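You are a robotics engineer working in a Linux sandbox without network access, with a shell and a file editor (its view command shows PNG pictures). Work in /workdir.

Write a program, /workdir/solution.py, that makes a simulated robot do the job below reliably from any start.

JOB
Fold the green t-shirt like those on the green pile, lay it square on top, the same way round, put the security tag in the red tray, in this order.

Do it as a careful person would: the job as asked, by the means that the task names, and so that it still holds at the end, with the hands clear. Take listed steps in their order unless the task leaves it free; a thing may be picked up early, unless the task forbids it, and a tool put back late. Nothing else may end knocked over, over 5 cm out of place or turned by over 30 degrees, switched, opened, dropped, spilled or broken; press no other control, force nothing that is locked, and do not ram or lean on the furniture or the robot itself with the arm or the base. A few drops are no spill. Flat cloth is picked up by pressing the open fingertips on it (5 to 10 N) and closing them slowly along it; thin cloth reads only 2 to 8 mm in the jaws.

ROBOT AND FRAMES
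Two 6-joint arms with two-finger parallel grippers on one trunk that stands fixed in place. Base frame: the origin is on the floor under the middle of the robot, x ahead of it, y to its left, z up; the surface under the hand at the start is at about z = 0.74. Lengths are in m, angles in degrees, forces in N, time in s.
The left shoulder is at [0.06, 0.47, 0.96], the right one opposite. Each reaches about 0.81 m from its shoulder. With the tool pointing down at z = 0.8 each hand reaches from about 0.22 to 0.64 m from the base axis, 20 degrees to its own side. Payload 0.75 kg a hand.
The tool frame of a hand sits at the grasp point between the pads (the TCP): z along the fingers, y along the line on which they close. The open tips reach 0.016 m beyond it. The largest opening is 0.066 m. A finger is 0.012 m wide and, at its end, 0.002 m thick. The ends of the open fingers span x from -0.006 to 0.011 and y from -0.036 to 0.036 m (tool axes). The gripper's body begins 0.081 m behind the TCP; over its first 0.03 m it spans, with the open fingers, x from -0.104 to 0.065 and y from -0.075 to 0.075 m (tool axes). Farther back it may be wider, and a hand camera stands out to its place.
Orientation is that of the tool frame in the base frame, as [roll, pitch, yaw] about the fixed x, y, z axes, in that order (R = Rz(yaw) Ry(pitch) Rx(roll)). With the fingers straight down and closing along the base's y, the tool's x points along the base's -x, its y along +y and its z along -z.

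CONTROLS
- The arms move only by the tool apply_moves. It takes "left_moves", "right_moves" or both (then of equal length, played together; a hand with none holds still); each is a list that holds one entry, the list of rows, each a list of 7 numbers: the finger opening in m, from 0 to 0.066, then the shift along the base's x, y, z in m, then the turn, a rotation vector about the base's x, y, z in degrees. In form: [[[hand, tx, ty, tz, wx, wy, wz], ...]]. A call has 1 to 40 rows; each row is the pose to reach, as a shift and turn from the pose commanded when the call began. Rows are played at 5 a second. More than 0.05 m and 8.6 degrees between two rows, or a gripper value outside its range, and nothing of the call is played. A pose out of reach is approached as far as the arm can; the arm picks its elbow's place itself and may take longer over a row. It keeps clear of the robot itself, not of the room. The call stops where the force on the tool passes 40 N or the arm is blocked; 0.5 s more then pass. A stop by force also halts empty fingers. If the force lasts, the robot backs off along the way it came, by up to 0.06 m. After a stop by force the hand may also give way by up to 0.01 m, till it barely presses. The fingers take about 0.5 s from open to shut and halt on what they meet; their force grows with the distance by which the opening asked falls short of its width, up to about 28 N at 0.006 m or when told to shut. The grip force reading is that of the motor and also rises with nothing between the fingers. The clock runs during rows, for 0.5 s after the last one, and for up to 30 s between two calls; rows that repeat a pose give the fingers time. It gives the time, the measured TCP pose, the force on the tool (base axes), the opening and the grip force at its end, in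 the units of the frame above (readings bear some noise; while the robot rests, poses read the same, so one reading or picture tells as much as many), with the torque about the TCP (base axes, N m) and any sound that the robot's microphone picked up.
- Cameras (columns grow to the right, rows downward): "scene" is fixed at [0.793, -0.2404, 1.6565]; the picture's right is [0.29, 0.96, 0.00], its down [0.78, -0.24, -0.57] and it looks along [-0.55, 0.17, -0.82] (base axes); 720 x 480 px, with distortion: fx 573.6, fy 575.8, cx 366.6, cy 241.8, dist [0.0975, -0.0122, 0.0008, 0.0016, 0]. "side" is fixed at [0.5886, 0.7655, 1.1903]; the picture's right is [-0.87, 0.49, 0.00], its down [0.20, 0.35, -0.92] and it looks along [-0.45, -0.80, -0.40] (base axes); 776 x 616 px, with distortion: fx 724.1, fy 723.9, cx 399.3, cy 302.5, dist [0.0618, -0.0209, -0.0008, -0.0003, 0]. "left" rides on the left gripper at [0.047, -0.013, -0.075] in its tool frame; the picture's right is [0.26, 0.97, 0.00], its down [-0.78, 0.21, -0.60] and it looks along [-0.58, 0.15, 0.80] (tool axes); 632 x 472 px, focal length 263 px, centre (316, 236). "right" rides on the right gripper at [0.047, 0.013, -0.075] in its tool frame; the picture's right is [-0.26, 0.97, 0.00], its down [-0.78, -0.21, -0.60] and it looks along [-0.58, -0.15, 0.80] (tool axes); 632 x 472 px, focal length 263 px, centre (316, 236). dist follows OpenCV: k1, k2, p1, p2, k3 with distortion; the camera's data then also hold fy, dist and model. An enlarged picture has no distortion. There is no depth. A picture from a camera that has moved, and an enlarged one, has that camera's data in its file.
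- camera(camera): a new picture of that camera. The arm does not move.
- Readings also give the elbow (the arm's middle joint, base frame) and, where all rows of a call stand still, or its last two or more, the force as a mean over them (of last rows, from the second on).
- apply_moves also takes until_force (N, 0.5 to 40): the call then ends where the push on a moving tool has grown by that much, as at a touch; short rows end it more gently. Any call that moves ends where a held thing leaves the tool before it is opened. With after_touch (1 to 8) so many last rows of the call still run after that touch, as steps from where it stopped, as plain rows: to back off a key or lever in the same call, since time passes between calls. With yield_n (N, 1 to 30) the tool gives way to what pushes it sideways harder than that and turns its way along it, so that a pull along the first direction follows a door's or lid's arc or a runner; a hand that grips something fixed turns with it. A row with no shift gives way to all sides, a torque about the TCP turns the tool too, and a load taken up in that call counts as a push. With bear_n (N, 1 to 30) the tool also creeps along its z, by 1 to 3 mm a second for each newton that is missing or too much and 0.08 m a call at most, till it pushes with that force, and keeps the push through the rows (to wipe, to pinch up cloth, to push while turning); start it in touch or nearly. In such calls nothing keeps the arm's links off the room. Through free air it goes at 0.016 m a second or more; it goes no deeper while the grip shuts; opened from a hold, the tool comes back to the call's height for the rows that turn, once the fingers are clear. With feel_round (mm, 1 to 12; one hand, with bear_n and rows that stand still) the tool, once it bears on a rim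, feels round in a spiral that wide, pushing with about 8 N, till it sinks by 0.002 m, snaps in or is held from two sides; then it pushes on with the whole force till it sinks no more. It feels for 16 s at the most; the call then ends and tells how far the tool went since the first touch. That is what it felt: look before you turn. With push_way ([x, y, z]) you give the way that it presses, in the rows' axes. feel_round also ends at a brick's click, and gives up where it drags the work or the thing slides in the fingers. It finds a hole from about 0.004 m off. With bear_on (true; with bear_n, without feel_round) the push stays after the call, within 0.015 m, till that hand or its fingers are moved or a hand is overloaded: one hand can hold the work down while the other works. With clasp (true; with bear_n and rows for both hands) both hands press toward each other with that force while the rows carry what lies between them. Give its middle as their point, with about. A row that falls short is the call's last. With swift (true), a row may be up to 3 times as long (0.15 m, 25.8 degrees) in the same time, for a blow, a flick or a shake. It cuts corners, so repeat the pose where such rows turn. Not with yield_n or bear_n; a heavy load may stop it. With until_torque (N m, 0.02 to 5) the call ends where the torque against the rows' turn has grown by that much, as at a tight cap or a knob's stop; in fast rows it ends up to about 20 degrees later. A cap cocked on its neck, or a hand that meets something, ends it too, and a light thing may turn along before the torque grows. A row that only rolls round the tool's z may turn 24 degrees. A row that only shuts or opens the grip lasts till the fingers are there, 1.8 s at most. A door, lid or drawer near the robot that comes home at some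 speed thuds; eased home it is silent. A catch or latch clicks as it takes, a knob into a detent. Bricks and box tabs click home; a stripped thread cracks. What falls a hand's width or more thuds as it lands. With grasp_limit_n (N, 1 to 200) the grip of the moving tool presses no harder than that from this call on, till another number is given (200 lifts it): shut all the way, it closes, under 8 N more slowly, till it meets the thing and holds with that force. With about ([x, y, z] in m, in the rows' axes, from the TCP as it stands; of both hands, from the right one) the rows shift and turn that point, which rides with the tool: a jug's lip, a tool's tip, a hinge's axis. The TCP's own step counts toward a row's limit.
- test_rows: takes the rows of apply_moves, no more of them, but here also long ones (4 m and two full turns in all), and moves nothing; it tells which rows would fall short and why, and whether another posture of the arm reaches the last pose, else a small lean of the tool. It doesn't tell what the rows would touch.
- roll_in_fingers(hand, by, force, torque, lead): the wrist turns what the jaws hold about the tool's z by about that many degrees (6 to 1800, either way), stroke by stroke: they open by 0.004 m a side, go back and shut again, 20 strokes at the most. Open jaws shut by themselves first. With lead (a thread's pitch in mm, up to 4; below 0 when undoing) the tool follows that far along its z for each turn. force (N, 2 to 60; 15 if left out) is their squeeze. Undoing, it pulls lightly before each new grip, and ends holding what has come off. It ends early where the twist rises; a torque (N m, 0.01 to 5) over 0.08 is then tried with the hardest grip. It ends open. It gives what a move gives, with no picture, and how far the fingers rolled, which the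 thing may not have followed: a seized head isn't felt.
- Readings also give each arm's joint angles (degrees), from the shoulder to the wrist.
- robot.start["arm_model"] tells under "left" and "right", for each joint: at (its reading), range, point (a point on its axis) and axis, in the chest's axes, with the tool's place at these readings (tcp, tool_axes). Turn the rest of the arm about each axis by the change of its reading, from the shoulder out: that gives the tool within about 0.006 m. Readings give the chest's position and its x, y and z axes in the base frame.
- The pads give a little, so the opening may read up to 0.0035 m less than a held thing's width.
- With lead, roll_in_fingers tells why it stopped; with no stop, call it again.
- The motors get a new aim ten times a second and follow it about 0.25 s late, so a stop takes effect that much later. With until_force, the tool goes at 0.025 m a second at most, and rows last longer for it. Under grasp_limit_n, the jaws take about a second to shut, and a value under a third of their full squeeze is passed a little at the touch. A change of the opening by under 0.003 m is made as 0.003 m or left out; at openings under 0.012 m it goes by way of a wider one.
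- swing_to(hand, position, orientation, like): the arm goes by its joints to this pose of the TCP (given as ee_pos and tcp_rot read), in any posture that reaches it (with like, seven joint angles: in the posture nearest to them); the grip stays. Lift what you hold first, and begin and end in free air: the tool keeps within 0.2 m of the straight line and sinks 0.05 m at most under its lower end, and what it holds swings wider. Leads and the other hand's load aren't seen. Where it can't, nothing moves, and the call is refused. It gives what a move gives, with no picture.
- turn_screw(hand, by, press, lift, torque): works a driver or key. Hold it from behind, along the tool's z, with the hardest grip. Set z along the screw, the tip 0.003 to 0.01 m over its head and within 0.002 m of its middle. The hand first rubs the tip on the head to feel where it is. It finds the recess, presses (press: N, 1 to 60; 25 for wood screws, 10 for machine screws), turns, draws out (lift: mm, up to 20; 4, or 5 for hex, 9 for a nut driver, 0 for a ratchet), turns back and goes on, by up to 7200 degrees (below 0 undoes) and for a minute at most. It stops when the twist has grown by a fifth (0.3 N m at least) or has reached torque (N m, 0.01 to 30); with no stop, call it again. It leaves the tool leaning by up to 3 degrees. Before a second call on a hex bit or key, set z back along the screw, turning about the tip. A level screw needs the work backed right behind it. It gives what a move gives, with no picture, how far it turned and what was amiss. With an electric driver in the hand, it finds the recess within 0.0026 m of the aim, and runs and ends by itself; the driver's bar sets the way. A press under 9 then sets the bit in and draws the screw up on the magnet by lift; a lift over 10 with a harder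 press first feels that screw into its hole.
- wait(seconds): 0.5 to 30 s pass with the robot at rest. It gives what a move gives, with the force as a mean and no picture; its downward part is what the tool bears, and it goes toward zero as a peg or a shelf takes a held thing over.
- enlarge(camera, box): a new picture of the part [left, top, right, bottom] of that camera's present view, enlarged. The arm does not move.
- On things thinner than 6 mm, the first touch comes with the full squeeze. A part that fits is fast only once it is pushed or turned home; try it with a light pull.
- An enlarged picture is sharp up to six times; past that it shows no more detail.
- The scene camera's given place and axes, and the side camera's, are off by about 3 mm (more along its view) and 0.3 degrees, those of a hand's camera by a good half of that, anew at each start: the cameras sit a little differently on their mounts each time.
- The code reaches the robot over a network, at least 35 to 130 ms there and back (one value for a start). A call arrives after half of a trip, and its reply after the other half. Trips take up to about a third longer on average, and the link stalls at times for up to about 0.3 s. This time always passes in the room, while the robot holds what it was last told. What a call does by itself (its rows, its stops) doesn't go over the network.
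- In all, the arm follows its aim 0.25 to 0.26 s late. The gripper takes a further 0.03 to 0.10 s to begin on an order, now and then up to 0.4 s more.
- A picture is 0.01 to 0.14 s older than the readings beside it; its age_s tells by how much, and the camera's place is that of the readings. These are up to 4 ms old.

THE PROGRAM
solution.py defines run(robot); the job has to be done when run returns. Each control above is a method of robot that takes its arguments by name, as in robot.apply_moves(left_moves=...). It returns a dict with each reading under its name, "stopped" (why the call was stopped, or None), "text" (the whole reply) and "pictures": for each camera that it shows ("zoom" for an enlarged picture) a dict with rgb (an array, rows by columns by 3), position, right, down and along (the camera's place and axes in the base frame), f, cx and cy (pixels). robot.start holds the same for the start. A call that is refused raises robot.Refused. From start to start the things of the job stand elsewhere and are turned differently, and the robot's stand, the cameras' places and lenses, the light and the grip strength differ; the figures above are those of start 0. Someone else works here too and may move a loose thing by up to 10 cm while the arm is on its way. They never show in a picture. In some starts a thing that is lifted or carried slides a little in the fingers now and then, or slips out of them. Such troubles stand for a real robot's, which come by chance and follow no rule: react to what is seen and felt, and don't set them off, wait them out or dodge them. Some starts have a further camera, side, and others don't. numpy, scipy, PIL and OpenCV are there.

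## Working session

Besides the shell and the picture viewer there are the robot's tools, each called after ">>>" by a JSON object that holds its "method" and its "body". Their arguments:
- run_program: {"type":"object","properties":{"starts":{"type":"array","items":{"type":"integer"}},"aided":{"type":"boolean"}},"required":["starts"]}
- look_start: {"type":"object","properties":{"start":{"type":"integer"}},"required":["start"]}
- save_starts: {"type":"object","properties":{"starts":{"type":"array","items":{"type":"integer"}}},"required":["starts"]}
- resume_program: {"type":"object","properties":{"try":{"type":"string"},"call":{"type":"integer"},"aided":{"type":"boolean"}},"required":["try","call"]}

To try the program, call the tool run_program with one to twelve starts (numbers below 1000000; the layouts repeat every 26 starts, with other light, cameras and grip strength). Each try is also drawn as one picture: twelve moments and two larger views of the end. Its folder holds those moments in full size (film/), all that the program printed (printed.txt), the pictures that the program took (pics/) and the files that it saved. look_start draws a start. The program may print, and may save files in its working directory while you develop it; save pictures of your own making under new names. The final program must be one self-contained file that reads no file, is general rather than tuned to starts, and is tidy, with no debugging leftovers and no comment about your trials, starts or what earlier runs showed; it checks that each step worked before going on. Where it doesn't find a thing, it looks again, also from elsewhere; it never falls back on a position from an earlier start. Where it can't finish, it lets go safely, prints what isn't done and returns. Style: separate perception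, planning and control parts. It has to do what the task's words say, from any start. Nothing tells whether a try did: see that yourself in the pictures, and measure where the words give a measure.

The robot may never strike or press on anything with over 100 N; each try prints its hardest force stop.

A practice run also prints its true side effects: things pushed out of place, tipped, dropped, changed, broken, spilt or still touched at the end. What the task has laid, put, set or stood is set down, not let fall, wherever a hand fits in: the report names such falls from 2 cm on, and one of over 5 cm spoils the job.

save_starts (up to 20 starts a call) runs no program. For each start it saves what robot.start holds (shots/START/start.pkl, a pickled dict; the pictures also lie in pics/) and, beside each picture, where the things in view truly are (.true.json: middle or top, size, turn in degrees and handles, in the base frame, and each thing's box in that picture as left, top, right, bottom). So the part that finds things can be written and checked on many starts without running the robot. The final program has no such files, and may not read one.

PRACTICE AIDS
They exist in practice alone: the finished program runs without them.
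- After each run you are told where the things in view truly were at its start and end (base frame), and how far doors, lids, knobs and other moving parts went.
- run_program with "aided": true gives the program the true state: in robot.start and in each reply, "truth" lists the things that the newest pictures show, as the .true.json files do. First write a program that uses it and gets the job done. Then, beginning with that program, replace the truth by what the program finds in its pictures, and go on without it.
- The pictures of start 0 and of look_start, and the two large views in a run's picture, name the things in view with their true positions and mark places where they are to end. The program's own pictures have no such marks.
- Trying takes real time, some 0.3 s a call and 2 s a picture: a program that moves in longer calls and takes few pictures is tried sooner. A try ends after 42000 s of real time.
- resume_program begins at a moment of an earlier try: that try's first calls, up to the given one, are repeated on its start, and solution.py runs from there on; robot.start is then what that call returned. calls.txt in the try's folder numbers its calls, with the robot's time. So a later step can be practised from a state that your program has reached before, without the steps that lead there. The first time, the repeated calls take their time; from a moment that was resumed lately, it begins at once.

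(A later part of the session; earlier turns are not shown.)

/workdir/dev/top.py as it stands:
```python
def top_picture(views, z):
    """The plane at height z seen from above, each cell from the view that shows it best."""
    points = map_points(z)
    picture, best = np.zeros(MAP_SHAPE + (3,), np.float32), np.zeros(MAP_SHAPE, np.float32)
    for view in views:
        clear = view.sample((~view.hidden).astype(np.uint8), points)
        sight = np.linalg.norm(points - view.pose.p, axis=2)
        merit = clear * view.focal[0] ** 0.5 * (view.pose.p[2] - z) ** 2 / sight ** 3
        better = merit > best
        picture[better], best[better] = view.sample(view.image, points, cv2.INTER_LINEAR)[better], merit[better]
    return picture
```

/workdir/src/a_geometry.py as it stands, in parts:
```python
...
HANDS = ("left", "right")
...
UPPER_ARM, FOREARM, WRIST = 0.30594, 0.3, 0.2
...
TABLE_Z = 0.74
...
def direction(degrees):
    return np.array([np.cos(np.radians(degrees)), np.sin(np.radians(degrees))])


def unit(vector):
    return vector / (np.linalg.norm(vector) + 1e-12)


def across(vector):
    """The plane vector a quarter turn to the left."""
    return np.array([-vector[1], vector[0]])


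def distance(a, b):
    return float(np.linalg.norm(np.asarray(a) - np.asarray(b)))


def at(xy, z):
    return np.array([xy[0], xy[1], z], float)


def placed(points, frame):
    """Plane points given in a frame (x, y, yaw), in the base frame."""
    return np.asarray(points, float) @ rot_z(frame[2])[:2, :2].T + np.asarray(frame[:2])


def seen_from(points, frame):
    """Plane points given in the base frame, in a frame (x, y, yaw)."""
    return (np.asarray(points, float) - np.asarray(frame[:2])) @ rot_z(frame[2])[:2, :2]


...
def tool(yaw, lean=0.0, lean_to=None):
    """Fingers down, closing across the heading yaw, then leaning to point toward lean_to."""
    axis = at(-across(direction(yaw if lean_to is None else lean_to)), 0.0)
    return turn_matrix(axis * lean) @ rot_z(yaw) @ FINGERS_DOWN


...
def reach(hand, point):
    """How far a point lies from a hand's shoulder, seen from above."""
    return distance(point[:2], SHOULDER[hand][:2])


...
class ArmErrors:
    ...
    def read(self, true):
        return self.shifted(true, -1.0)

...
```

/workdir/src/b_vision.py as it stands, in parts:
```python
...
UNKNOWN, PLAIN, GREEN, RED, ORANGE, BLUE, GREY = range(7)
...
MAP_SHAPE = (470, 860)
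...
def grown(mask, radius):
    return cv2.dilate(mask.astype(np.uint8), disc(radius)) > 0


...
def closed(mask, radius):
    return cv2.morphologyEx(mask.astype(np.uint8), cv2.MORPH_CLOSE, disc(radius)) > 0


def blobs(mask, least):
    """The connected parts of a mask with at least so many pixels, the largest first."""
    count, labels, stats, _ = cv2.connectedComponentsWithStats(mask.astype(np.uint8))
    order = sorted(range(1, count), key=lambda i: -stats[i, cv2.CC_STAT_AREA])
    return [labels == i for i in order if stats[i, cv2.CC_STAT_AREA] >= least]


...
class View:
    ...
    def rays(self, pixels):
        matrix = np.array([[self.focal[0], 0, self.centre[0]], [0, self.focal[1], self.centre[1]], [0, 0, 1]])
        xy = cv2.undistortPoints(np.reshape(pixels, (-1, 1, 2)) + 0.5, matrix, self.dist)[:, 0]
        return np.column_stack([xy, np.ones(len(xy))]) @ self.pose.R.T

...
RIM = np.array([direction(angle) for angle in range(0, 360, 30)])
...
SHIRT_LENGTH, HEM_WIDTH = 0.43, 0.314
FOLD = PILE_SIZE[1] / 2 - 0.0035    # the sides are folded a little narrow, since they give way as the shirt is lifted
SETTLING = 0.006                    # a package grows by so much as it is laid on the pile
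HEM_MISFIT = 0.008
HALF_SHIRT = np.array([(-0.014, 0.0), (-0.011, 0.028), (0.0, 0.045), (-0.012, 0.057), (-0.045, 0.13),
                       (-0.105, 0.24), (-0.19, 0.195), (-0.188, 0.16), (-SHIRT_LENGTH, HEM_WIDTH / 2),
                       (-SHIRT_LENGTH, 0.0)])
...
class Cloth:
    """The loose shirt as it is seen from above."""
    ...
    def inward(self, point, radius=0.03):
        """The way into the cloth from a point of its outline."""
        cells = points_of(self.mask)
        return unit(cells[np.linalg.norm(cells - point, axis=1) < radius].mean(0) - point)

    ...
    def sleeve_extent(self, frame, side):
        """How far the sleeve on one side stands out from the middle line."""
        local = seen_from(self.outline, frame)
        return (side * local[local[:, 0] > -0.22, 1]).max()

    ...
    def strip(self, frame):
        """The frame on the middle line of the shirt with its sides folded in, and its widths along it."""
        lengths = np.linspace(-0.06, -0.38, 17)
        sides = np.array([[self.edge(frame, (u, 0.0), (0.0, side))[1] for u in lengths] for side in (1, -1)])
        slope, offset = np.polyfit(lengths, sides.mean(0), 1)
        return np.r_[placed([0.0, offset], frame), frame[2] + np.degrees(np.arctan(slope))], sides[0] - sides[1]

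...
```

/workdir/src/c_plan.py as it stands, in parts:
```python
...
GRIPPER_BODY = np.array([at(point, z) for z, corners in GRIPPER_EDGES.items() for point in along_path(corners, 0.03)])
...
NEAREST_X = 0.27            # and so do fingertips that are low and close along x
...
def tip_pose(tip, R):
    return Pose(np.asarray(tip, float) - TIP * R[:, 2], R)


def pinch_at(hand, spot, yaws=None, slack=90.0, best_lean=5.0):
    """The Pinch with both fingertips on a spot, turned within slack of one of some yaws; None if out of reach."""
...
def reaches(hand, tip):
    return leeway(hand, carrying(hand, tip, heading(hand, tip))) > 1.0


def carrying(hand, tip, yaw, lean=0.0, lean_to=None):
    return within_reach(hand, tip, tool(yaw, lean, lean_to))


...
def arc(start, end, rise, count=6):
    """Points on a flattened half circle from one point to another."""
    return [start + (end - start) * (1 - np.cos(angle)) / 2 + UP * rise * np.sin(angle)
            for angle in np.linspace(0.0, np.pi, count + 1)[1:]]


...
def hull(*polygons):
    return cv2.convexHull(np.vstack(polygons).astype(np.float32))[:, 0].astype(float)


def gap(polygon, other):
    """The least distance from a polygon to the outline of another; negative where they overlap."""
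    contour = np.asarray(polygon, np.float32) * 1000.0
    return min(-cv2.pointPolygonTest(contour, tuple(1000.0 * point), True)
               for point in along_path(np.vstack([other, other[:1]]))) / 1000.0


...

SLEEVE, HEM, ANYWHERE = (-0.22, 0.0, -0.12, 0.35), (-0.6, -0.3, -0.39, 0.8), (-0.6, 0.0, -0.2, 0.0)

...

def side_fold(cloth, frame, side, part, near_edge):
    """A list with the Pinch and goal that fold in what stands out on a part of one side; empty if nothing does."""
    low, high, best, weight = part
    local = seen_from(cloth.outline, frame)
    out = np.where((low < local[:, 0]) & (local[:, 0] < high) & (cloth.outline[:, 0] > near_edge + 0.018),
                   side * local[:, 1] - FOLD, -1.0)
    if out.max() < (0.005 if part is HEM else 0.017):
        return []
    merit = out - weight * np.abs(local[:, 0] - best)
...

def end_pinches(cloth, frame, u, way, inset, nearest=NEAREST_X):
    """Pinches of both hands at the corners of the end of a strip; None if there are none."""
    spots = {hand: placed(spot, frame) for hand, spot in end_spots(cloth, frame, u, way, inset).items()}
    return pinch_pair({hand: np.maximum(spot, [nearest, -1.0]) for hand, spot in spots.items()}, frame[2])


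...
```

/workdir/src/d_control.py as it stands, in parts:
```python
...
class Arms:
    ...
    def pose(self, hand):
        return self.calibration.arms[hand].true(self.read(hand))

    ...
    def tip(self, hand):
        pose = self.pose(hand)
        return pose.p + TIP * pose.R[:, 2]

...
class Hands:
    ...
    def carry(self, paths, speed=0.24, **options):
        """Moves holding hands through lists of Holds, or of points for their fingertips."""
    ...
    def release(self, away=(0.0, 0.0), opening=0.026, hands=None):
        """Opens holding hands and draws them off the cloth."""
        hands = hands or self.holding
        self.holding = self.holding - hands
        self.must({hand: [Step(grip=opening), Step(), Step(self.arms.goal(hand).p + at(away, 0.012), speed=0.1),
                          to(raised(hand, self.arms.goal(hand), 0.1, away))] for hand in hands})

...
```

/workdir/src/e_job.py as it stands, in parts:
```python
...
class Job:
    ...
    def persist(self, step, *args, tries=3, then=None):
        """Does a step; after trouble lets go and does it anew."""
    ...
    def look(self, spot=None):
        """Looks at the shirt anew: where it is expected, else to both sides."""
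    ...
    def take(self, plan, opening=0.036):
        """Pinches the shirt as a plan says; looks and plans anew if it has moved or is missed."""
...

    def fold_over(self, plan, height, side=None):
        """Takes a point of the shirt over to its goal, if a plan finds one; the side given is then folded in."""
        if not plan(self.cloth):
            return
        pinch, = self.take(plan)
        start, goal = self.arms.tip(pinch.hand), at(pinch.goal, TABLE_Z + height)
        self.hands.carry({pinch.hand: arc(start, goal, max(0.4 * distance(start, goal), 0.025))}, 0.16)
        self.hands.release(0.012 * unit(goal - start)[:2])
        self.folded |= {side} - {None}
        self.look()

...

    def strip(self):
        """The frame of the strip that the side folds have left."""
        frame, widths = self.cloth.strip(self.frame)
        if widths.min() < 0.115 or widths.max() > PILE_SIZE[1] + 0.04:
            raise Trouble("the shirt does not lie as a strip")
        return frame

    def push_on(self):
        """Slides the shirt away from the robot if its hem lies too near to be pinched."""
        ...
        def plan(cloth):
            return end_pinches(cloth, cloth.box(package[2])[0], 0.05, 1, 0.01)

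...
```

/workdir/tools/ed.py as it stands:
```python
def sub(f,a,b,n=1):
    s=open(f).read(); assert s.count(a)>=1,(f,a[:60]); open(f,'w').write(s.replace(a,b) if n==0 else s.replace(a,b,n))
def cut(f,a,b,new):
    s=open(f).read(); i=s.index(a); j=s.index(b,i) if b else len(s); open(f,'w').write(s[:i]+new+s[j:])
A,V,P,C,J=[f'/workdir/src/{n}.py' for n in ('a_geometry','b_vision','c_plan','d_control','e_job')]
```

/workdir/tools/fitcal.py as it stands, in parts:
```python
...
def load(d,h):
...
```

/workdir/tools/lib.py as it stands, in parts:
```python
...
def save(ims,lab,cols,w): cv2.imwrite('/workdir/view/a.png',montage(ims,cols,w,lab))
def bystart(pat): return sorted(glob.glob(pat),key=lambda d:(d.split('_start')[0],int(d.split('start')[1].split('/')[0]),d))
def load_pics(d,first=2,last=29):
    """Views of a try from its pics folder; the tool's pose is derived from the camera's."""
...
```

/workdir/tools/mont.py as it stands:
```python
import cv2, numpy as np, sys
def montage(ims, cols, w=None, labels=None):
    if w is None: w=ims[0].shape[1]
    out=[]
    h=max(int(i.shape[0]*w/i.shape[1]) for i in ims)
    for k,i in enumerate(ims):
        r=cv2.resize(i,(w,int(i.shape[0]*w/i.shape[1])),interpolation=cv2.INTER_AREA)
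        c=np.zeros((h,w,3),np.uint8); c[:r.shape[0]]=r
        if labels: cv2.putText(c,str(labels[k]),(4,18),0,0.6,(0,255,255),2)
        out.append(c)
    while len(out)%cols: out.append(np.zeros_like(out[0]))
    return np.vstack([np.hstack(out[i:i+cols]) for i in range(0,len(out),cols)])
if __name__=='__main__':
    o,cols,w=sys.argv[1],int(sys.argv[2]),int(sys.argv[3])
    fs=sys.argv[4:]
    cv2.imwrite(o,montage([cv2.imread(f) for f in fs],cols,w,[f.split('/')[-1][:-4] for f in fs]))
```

View /workdir/view/a.png

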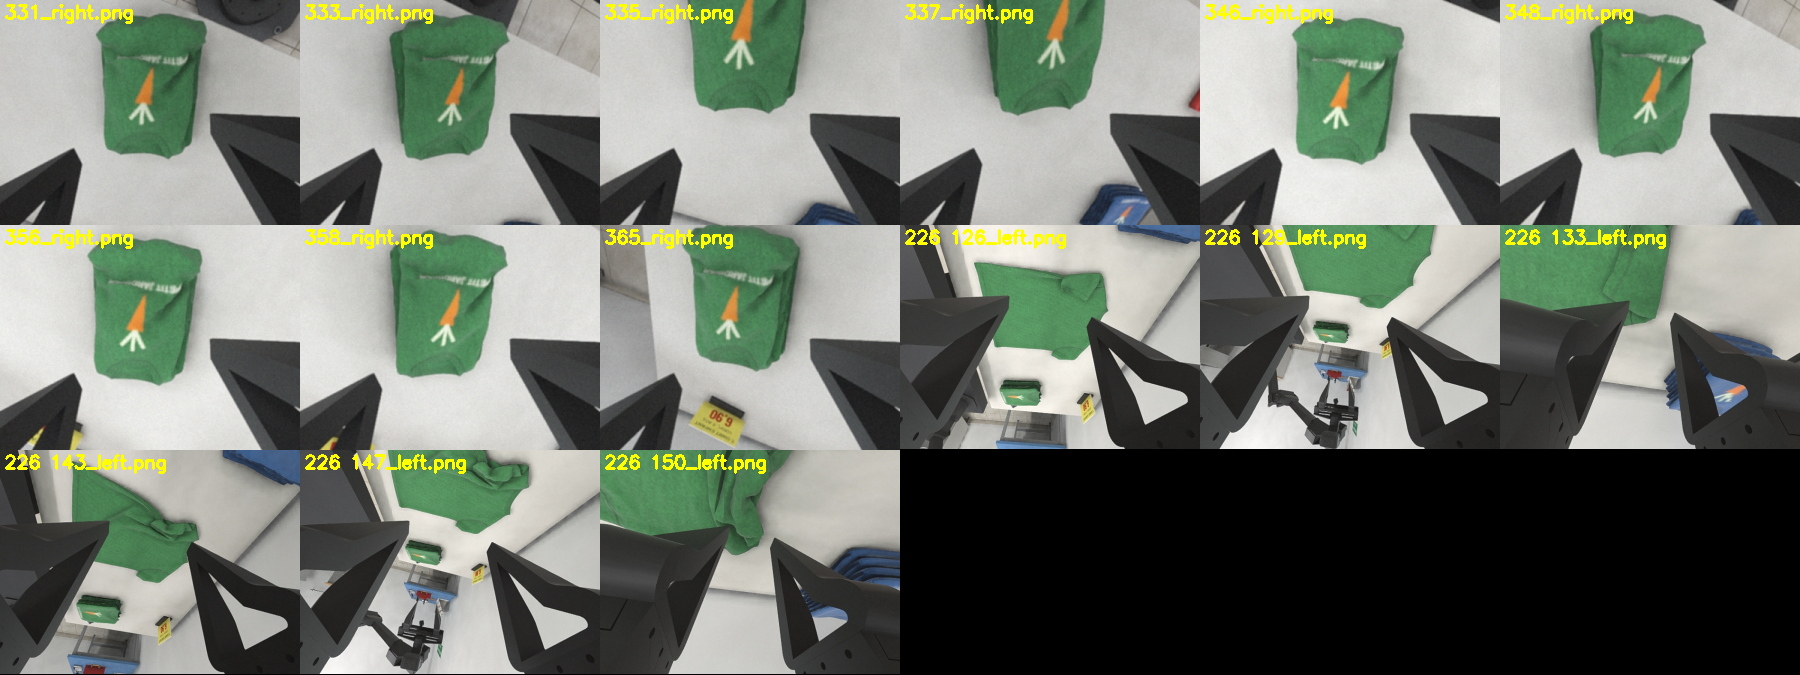

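```bash
cd /workdir && python3 - <<'E'
exec(open('tools/lib.py').read())
im=cv2.imread('runs/029_start225/film.png'); print(im.shape, cv2.imread(sorted(glob.glob('runs/029_start225/film/*.png'))[-1]).shape)
ims=[];lab=[]
for s in (209,214,215,221,225,226,227,230):
    f=sorted(glob.glob(f'runs/029_start{s}/film/*.png'))[-1]; im=cv2.imread(f); b,g,r=im.astype(float).transpose(2,0,1)
    m=blobs((g>1.3*np.maximum(r,b))&(g>30),200)[0]; c=np.argwhere(m).mean(0).astype(int); im=cv2.copyMakeBorder(im,80,80,80,80,0)
    ims.append(cv2.resize(im[c[0]-10:c[0]+170,max(c[1]-10,0):max(c[1]-10,0)+180],(400,400),interpolation=cv2.INTER_CUBIC)); lab.append(str(s))
save(ims,lab,4,400)
E
```

```text
(1000, 1280, 3) (400, 640, 3)Traceback (most recent call last):
  File "<stdin>", line 6, in <module>
IndexError: list index out of range
```

View /workdir/view/a.png

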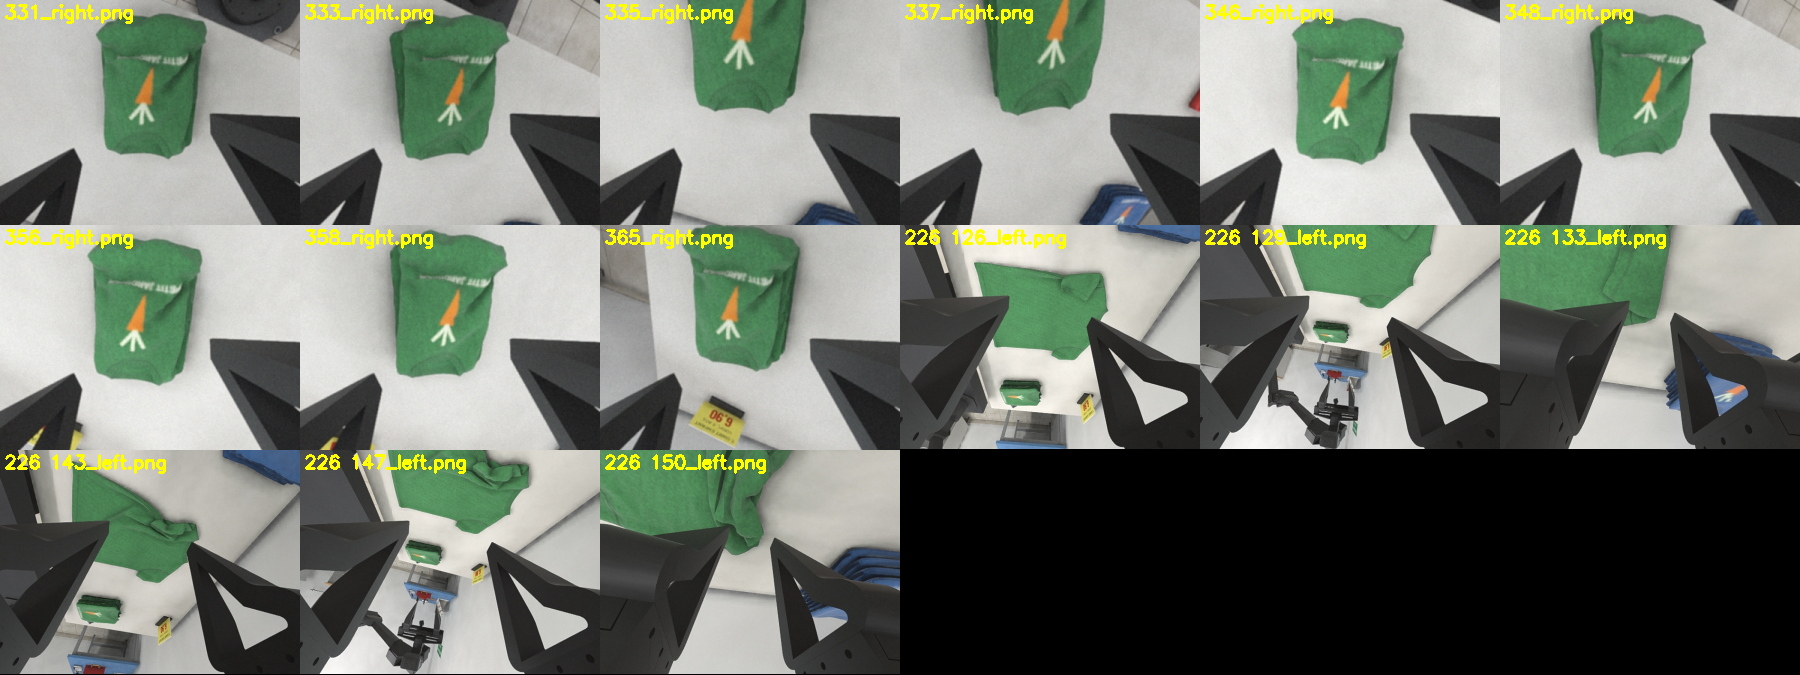

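```bash
cd /workdir && cat > tools/sides.py <<'E'
"""sides.py RUN w k: oblique views of the finished stack"""
import sys; exec(open('/workdir/tools/lib.py').read())
w=int(sys.argv[2]); ims=[];lab=[]
for d in sum([bystart(f'/workdir/runs/{r}'+('' if 'start' in r else '_*')) for r in sys.argv[1].split(',')],[]):
    opts=[]
    for f in sorted(glob.glob(d+'/pics/*t.png'))[-22:]:
        n=int(f.split('/')[-1][:3]); v=load_pics(d,n,n)[0]; B=blobs(closed(v.classes==GREEN,2),1200)
        if not B or B[0][:3].any() or B[0][:,:3].any() or B[0][:,-3:].any(): continue
        px_=np.argwhere(B[0]); c=px_.mean(0); ray=unit(v.rays(c[::-1].copy())[0]); ring=grown(B[0],10)&~grown(B[0],6)
        opts.append((abs(ray[2])+2*(v.image.max(2)[ring]<0.35).mean(),ray[1],f,px_,n))
    for sgn in (1,-1):
        o=[x for x in opts if x[1]*sgn>0.1]
        if not o: ims.append(np.zeros((w,w,3),np.uint8)); lab.append(''); continue
        _,_,f,px_,n=min(o,key=lambda x:x[0]); c=((px_.min(0)+px_.max(0))//2); r=int(np.ptp(px_,axis=0).max()*0.6); im=cv2.copyMakeBorder(cv2.imread(f),r,r,r,r,0)[c[0]:c[0]+2*r,c[1]:c[1]+2*r]
        ims.append((255*(cv2.resize(im,(w,w),interpolation=cv2.INTER_CUBIC)[::-1,::-1]/255.)**0.7).astype(np.uint8)); lab.append(d.split('start')[-1]+' '+str(n))
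save(ims,lab,min(len(ims),1800//w),w)
E
python3 tools/sides.py 029 225
```

```text
(no output)
```

View /workdir/view/a.png

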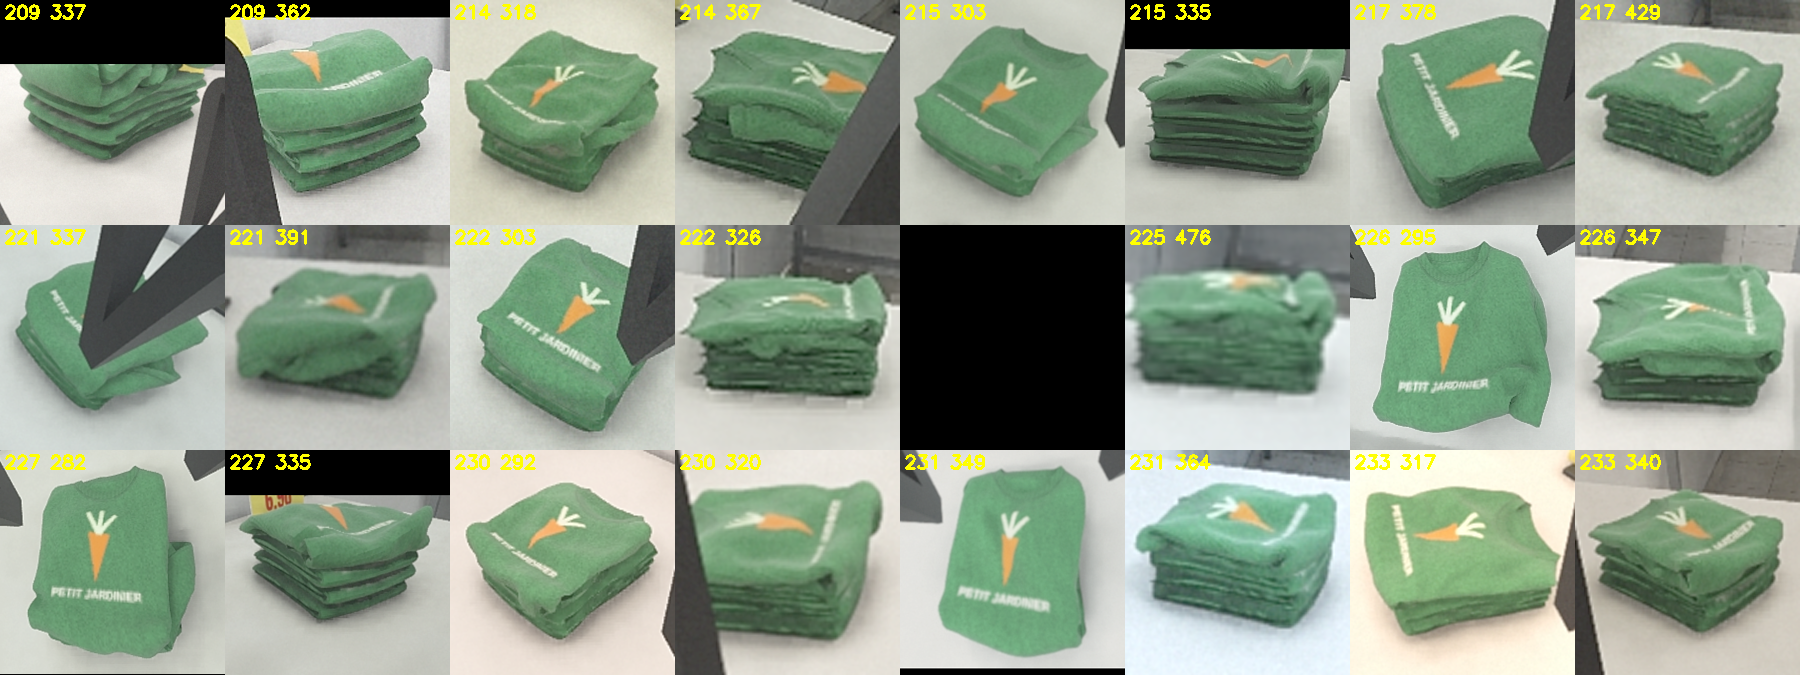

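```bash
cd /workdir && mkdir -p old/src029 && cp src/*.py old/src029/ && python3 - <<'E'
exec(open('/workdir/tools/ed.py').read())
sub(P,'SLEEVE, HEM, ANYWHERE = (-0.22, 0.0, -0.12, 0.35), (-0.6, -0.3, -0.39, 0.8), (-0.6, 0.0, -0.2, 0.0)',
'''# A part of the shirt's side: its span along the shirt, where it is best taken, and how much that counts.
Part = namedtuple("Part", "low high best weight")
SLEEVE, HEM, ANYWHERE = Part(-0.22, 0.0, -0.12, 0.35), Part(-0.6, -0.3, -0.415, 0.8), Part(-0.6, 0.0, -0.2, 0.0)''')
cut(P,'def side_fold(','def end_pinches(','''def side_fold(cloth, frame, side, part, near_edge, hands=HANDS):
    """A list with the Pinch and goal that fold in what stands out on a part of one side; empty if there is none."""
    local = seen_from(cloth.outline, frame)
    within = (part.low < local[:, 0]) & (local[:, 0] < part.high)
    out = np.where(within & (cloth.outline[:, 0] > max(near_edge + 0.018, NEAREST_X + 0.008)), side * local[:, 1] - FOLD, -1.0)
    if out.max() < (0.008 if part is HEM else 0.017):
        return []
    merit = out - part.weight * np.abs(local[:, 0] - part.best)
    height = TABLE_Z + (0.03 if side < 0 and part is not HEM else 0.018)
    options = []
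    for index in [i for i in np.argsort(-merit) if out[i] > 0.4 * out.max()][:240:4]:
        spot = cloth.outline[index] + 0.011 * cloth.inward(cloth.outline[index])
        u, v = seen_from(spot, frame)
        depth = 2 * FOLD + 0.005 - side * v
        if u < -0.25:
            depth = min(depth, HEM_FOLDED - side * v)
        for back in (0.0, 0.015, 0.03):
            goal = at(np.maximum(placed([u - back, side * depth], frame), [NEAREST_X, -1.0]), height)
            for hand in [hand for hand in hands if reaches(hand, at(goal, TABLE_Z + 0.03))]:
                pinch = pinch_at(hand, spot, (frame[2], frame[2] + 180.0), 60.0)
                if pinch:
                    cost = 0.008 * pinch.cost + 0.15 * max(0.0, reach(hand, goal) - 0.62) + 0.4 * back
                    options.append((cost - merit[index], pinch._replace(goal=goal)))
        if len(options) > 12:
            break
    return [min(options, key=lambda option: option[0])[1]] if options else []


def whole_side_fold(cloth, frame, side, near_edge):
    """The same for a sleeve, taken by the hand of its side, together with the hem's corner, taken by the other."""
    own, other = HANDS[::side]
    pinches = (side_fold(cloth, frame, side, SLEEVE, near_edge, [own])
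               + side_fold(cloth, frame, side, HEM, near_edge, [other]))
    return pinches


def sleeve_tuck(frame, side, extent):
    """The same for the end of a sleeve that lay turned in, stood out only so far, and points outward after the fold."""
    end = min(2 * FOLD + HALF_SHIRT[:, 1].max() - 2 * extent, FOLD)
    if end < FOLD - 0.035 or extent < HEM_WIDTH / 2 - 0.02:
        return []
    pinch = pinch_at(HANDS[::side][0], placed([-0.115, side * (end - 0.018)], frame), (frame[2],), 60.0)
    return [pinch._replace(goal=at(placed([-0.12, side * 0.025], frame), TABLE_Z + 0.03))] if pinch else []


''')
sub(V,'SETTLING = ','HEM_FOLDED = 0.15           # the hem is folded narrower still, so that its corners stay inside\nSETTLING = ')
cut(J,'    def fold_over(','    def strip(self)','''    def fold_over(self, plan, side):
        """Takes points of one side of the shirt over to their goals, if a plan finds any."""
        if not plan(self.cloth):
            return
        pinches = self.take(plan)
        ways = {pinch.hand: (self.arms.tip(pinch.hand), pinch.goal) for pinch in pinches}
        self.hands.carry({hand: arc(*way, max(0.4 * distance(*way), 0.025)) for hand, way in ways.items()}, 0.16)
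        self.hands.release(-0.015 * side * across(direction(self.frame[2])))
        self.folded.add(side)
        self.look()

    def fold_side(self, side):
        extent = self.cloth.sleeve_extent(self.frame, side)
        self.fold_over(lambda cloth: whole_side_fold(cloth, self.frame, side, self.table.near), side)
        self.fold_over(lambda cloth: sleeve_tuck(self.frame, side, extent), side)

    def fold_rest(self, side, part):
        self.fold_over(lambda cloth: side_fold(cloth, self.frame, side, part, self.table.near), side)

    def fold_sides(self):
        """Folds both sides in, and then what still stands out, so that a strip as wide as the pile is left."""
        for side in (1, -1):
            self.persist(self.fold_side, side, then=self.look)
        for part in (HEM, ANYWHERE):
            self.push_on()
            for side in (1, -1):
                self.persist(self.fold_rest, side, part, then=self.look)
        self.push_on()

''')
E
cat > tools/twofold.py <<'E'
exec(open('/workdir/tools/lib.py').read())
def fp(pose): return hull((np.vstack([GRIPPER_BODY, np.c_[0.05*RIM,np.full(12,-WRIST)]]) @ pose.R.T + pose.p)[:, :2])
for f in sorted(glob.glob('runs/02[3468]_*/s*_fold_sides.st')):
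    D=pickle.load(open(f,'rb')); cl=Cloth(np.unpackbits(D['mask'])[:470*860].reshape(MAP_SHAPE)>0,False); fr=D['job']['frame']; near=D['edges'][0]; o=[]
    for side in (1,-1):
        ps=whole_side_fold(cl,fr,side,near)
        if len(ps)<2: o.append('single '+str([p.hand for p in ps])); continue
        g0=gap(*[fp(tip_pose(p.spot,tool(p.yaw,p.lean))) for p in ps]); E=[carrying(p.hand,p.goal,p.yaw) for p in ps]; g1=gap(*map(fp,E))
        q=ps[1]; P0=tip_pose(q.spot,tool(q.yaw,q.lean)); sx=min((GRIPPER_BODY@e.R[0]).min()+e.p[0] for e in (P0,E[1]))
        o.append('%s %s y%d l%d gap %d %d sx %d'%((1000*seen_from(ps[0].spot[:2],fr)).astype(int),(1000*seen_from(q.spot[:2],fr)).astype(int),q.yaw,q.lean,1000*g0,1000*g1,1000*sx))
    print(f.split('start')[1][:3],'%.2f'%near,np.round(fr,2),*o,sep=' | ')
E
time python3 tools/twofold.py | tr -s ' '
```

```text
105 | 0.23 | [ 0.7 0. -1.7] | [-108 217] [-411 148] y58 l25 gap 136 21 sx 177 | [-121 -154] [-410 -143] y-31 l20 gap 119 57 sx 166
110 | 0.24 | [ 0.69 0. -1.66] | [-112 233] [-413 150] y58 l25 gap 136 23 sx 167 | [-119 -172] [-402 -149] y-41 l20 gap 108 44 sx 166
111 | 0.23 | [0.69 0.01 1.07] | [-114 163] [-403 139] y31 l25 gap 131 54 sx 164 | [-114 -179] [-409 -145] y-48 l20 gap 120 42 sx 169
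113 | 0.24 | [ 0.7 -0. 0.16] | [-121 164] [-409 142] y40 l20 gap 113 48 sx 166 | [-121 -189] [-411 -149] y-49 l25 gap 123 37 sx 163
117 | 0.23 | [0.69 0.03 3.02] | [-101 229] [-396 140] y43 l25 gap 137 23 sx 165 | [-112 -178] [-411 -152] y-46 l20 gap 114 40 sx 171
118 | 0.24 | [0.69 0.04 3.07] | [-106 214] [-402 146] y43 l30 gap 145 42 sx 157 | [-118 -179] [-410 -151] y-36 l20 gap 110 38 sx 172
119 | 0.32 | [0.7 0.04 2.53] | [-130 197] [-350 143] y52 l35 gap 70 -23 sx 214 | [-111 -183] [-363 -144] y-47 l20 gap 69 -11 sx 220
123 | 0.23 | [ 0.7 0.01 -0.86] | [-117 181] [-413 153] y49 l30 gap 135 50 sx 160 | [-110 -224] [-409 -152] y-30 l20 gap 136 36 sx 165
124 | 0.28 | [0.71 0.05 4.03] | [-128 203] [-396 141] y54 l25 gap 102 23 sx 180 | [-114 -171] [-410 -148] y-25 l25 gap 113 41 sx 184
125 | 0.24 | [0.7 0.04 3.22] | [-130 225] [-404 155] y53 l30 gap 117 22 sx 160 | [-119 -176] [-412 -151] y-26 l25 gap 127 47 sx 169
126 | 0.23 | [ 0.69 -0. -2.95] | [-104 213] [-405 138] y47 l25 gap 136 20 sx 167 | [-148 -171] [-397 -143] y-42 l15 gap 66 26 sx 168
127 | 0.23 | [ 0.69 -0. 1.92] | [-119 167] [-404 145] y31 l20 gap 116 52 sx 164 | [-103 -191] [-408 -146] y-58 l25 gap 137 49 sx 173
130 | 0.23 | [0.7 0.02 0.94] | [-109 229] [-410 145] y50 l25 gap 137 26 sx 161 | [-117 -180] [-413 -141] y-29 l20 gap 127 51 sx 165
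132 | 0.28 | [ 0.72 -0.01 2.1 ] | [-118 174] [-413 139] y32 l15 gap 110 44 sx 187 | [-111 -184] [-414 -145] y-57 l30 gap 133 36 sx 191
133 | 0.24 | [ 0.69 -0. -3.21] | [-110 226] [-411 141] y56 l25 gap 136 19 sx 172 | [-121 -175] [-401 -155] y-33 l20 gap 111 50 sx 162
134 | 0.23 | [ 0.69 -0.03 -2.78] | [-118 220] [-411 145] y37 l20 gap 123 19 sx 161 | [-119 -176] [-397 -148] y-52 l25 gap 109 54 sx 162
135 | 0.23 | [ 0.7 0.01 -1.12] | [-112 231] [-411 145] y48 l30 gap 144 22 sx 161 | [-120 -174] [-408 -153] y-31 l20 gap 119 51 sx 164
138 | 0.28 | [ 0.72 0. -2.52] | [-111 192] [-413 147] y57 l30 gap 132 25 sx 195 | [-148 -195] [-412 -155] y-42 l20 gap 91 19 sx 182
140 | 0.23 | [ 0.69 0.01 -1.19] | [-113 235] [-412 143] y58 l25 gap 134 30 sx 169 | [-121 -164] [-408 -143] y-31 l15 gap 108 54 sx 169
141 | 0.27 | [ 0.7 0.01 -1.82] | [-105 225] [-409 138] y38 l30 gap 156 19 sx 169 | [-144 -170] [-401 -155] y-41 l20 gap 83 29 sx 176
142 | 0.32 | [ 0.7 0.02 -0.59] | [-118 206] [-357 141] y49 l35 gap 90 -19 sx 212 | [-127 -172] [-356 -144] y-40 l20 gap 56 -13 sx 218
142 | 0.32 | [0.7 0.02 0.08] | [-114 225] [-362 146] y60 l30 gap 89 -21 sx 222 | [-117 -174] [-362 -145] y-39 l25 gap 72 0 sx 215
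146 | 0.23 | [ 0.69 -0.01 -3.01] | [-114 178] [-412 144] y46 l25 gap 130 41 sx 163 | [-119 -174] [-401 -147] y-33 l20 gap 113 49 sx 162
147 | 0.27 | [ 0.71 -0.02 0.26] | [-118 158] [-408 144] y30 l20 gap 113 52 sx 177 | [-125 -187] [-409 -148] y-49 l30 gap 124 37 sx 172
147 | 0.27 | [ 0.72 -0.01 0.86] | [-115 182] [-408 142] y30 l20 gap 118 37 sx 188 | [-117 -178] [-412 -146] y-49 l30 gap 127 38 sx 182
148 | 0.23 | [ 0.7 0. -1.87] | [-114 184] [-410 144] y38 l30 gap 142 41 sx 168 | [-133 -162] [-409 -149] y-41 l20 gap 102 46 sx 168
148 | 0.23 | [0.7 0.02 0.32] | [-108 203] [-410 142] y50 l25 gap 136 35 sx 165 | [-118 -184] [-412 -143] y-29 l20 gap 126 45 sx 167
157 | 0.23 | [ 0.7 0. -0.38] | [-114 155] [-410 142] y39 l25 gap 122 55 sx 163 | [-121 -176] [-411 -142] y-40 l20 gap 116 48 sx 164
157 | 0.23 | [ 0.69 0.01 -1.16] | [-149 176] [-411 145] y48 l25 gap 93 36 sx 160 | [-121 -181] [-405 -141] y-41 l15 gap 102 43 sx 167
162 | 0.24 | [ 0.69 -0.01 -4.71] | [-113 230] [-411 146] y45 l30 gap 143 9 sx 163 | [-118 -181] [-391 -151] y-34 l20 gap 105 42 sx 165
163 | 0.23 | [ 0.7 0.01 -0.85] | [-100 225] [-408 145] y49 l25 gap 143 23 sx 167 | [-165 -191] [-408 -150] y-40 l20 gap 70 12 sx 164
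165 | 0.24 | [ 0.7 -0.02 -0.41] | [-103 186] [-412 149] y39 l20 gap 128 43 sx 168 | [-114 -187] [-412 -148] y-40 l30 gap 143 53 sx 159
165 | 0.24 | [ 0.7 -0.03 -1.95] | [-120 162] [-412 146] y38 l20 gap 110 46 sx 173 | [-113 -179] [-412 -152] y-41 l30 gap 143 57 sx 155
169 | 0.23 | [0.69 0.04 3.18] | [-117 205] [-399 146] y43 l30 gap 129 37 sx 159 | [-136 -198] [-409 -150] y-36 l20 gap 101 16 sx 172
169 | 0.23 | [0.68 0.04 2.94] | [-113 209] [-393 138] y52 l25 gap 114 32 sx 164 | [-127 -188] [-405 -150] y-37 l20 gap 105 23 sx 166
170 | 0.24 | [ 0.7 0. -2.11] | [-116 239] [-414 150] y47 l30 gap 143 11 sx 168 | [-120 -181] [-410 -152] y-32 l20 gap 122 52 sx 166
171 | 0.32 | [0.69 0.05 4.62] | [-126 207] [-341 146] y54 l35 gap 66 -26 sx 214 | [-118 -188] [-366 -146] y-35 l25 gap 77 -13 sx 212
175 | 0.23 | [0.68 0.01 0.09] | [-111 227] [-399 152] y40 l30 gap 138 25 sx 153 | [-139 -200] [-396 -149] y-39 l20 gap 84 16 sx 164
176 | 0.28 | [ 0.71 0.02 -0.33] | [-109 228] [-406 138] y49 l30 gap 143 10 sx 181 | [-116 -202] [-409 -153] y-40 l20 gap 113 28 sx 181
177 | 0.25 | [0.7 0.02 0.85] | [-108 235] [-410 151] y50 l30 gap 146 19 sx 164 | [-121 -174] [-414 -147] y-39 l20 gap 110 45 sx 169
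180 | 0.23 | [0.7 0.02 0.48] | [-116 176] [-412 146] y40 l30 gap 141 53 sx 154 | [-119 -180] [-412 -150] y-29 l20 gap 125 47 sx 166
181 | 0.23 | [ 0.69 0.01 -0.6 ] | [-118 164] [-410 146] y49 l25 gap 123 57 sx 163 | [-118 -175] [-407 -147] y-40 l20 gap 114 42 sx 165
182 | 0.23 | [0.7 0.01 0.63] | [-113 188] [-411 140] y50 l20 gap 122 41 sx 165 | [-128 -197] [-411 -149] y-29 l25 gap 126 38 sx 162
183 | 0.23 | [0.7 0.03 0.78] | [-117 178] [-413 148] y50 l30 gap 135 59 sx 157 | [-123 -177] [-412 -144] y-29 l15 gap 111 42 sx 173
184 | 0.28 | [ 0.72 -0. 1.33] | [-101 229] [-409 147] y31 l25 gap 158 27 sx 178 | [-120 -191] [-412 -147] y-38 l30 gap 138 32 sx 178
185 | 0.24 | [ 0.71 0.01 -2.02] | [-119 179] [-412 145] y47 l30 gap 133 36 sx 171 | [-127 -189] [-411 -152] y-32 l20 gap 116 39 sx 169
186 | 0.23 | [ 0.7 -0.04 -0.93] | [-122 166] [-412 145] y29 l15 gap 103 46 sx 176 | [-116 -181] [-409 -146] y-60 l30 gap 130 59 sx 171
187 | 0.23 | [ 0.7 0.02 -0.84] | [-124 203] [-413 143] y49 l30 gap 131 29 sx 165 | [-139 -176] [-414 -152] y-30 l20 gap 106 43 sx 166
190 | 0.28 | [0.72 0.02 0.9 ] | [-118 159] [-412 146] y50 l30 gap 125 51 sx 185 | [-117 -192] [-414 -145] y-29 l25 gap 123 33 sx 188
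192 | 0.23 | [0.68 0.05 4.73] | [-145 187] [-387 138] y44 l25 gap 79 18 sx 163 | [-138 -192] [-411 -143] y-25 l20 gap 106 27 sx 168
193 | 0.27 | [ 0.72 0.02 -0.31] | [-138 203] [-411 146] y49 l30 gap 115 15 sx 183 | [-116 -179] [-413 -150] y-40 l20 gap 107 35 sx 184
194 | 0.32 | [ 0.7 0.02 -0.15] | [-119 188] [-355 143] y49 l35 gap 86 -9 sx 212 | [-116 -161] [-355 -146] y-30 l25 gap 72 3 sx 215
198 | 0.23 | [ 0.7 0.01 -0.5 ] | [-117 163] [-412 149] y49 l30 gap 134 60 sx 163 | [-119 -164] [-410 -147] y-30 l20 gap 114 53 sx 169
202 | 0.28 | [ 0.72 0.01 -1.43] | [-111 227] [-412 143] y58 l30 gap 142 19 sx 188 | [-113 -175] [-412 -148] y-31 l20 gap 122 50 sx 180
real	0m36.922s
user	0m36.103s
sys	0m0.219s
```

```bash
cd /workdir && python3 - <<'E'
exec(open('tools/lib.py').read())
save([cv2.imread('start0/pics/000_scene.png'),cv2.imread('start0/pics/000_side.png')],['scene','side'],2,640)
E
grep -h -i -o "out of reach[^;]*;[^;]*\|keeps clear[^;]*\|too near[^;]*" runs/0*/trace.txt | sed -E 's/[0-9.]+/N/g' | cut -c1-150 | sort | uniq -c | sort -rn | head -5; ls dev old runs | tr '\n' ' ' | cut -c1-700
```

```text
      7 out of reach, approached as far as the arm can: row N (row N: the arm is stretched; short by N m and N degrees) left joints allow a turn about the too
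      3 out of reach, approached as far as the arm can: row N (row N: joint N at its end (N is at the shoulder); short by N m and N degrees) left joints allow
dev: base0.py dbg.py e6.py e7.py e8.py force.py hooks.py resume.py state.py t1.py t2.py top.py v21.py v22.py x1.py  old: pretidy pretidy_solution.py src009 src010 src011 src013 src020 src021 src022 src024 src026 src028 src029  runs: 004_start0 005_start0 005_start10 005_start13 005_start21 005_start25 005_start4 006_start0 006_start12 006_start15 006_start16 006_start17 006_start18 006_start20 006_start23 006_start3 006_start4 006_start6 006_start8 007_start0 007_start18 007_start25 007_start4 008_start0 008_start13 008_start14 008_start2 008_start22 008_start24 008_start5 008_start7 009_start0 009_start12 009_start14 009_start15 009_start16 009_start2 009_start22 009_start23 009_start7 009_
```

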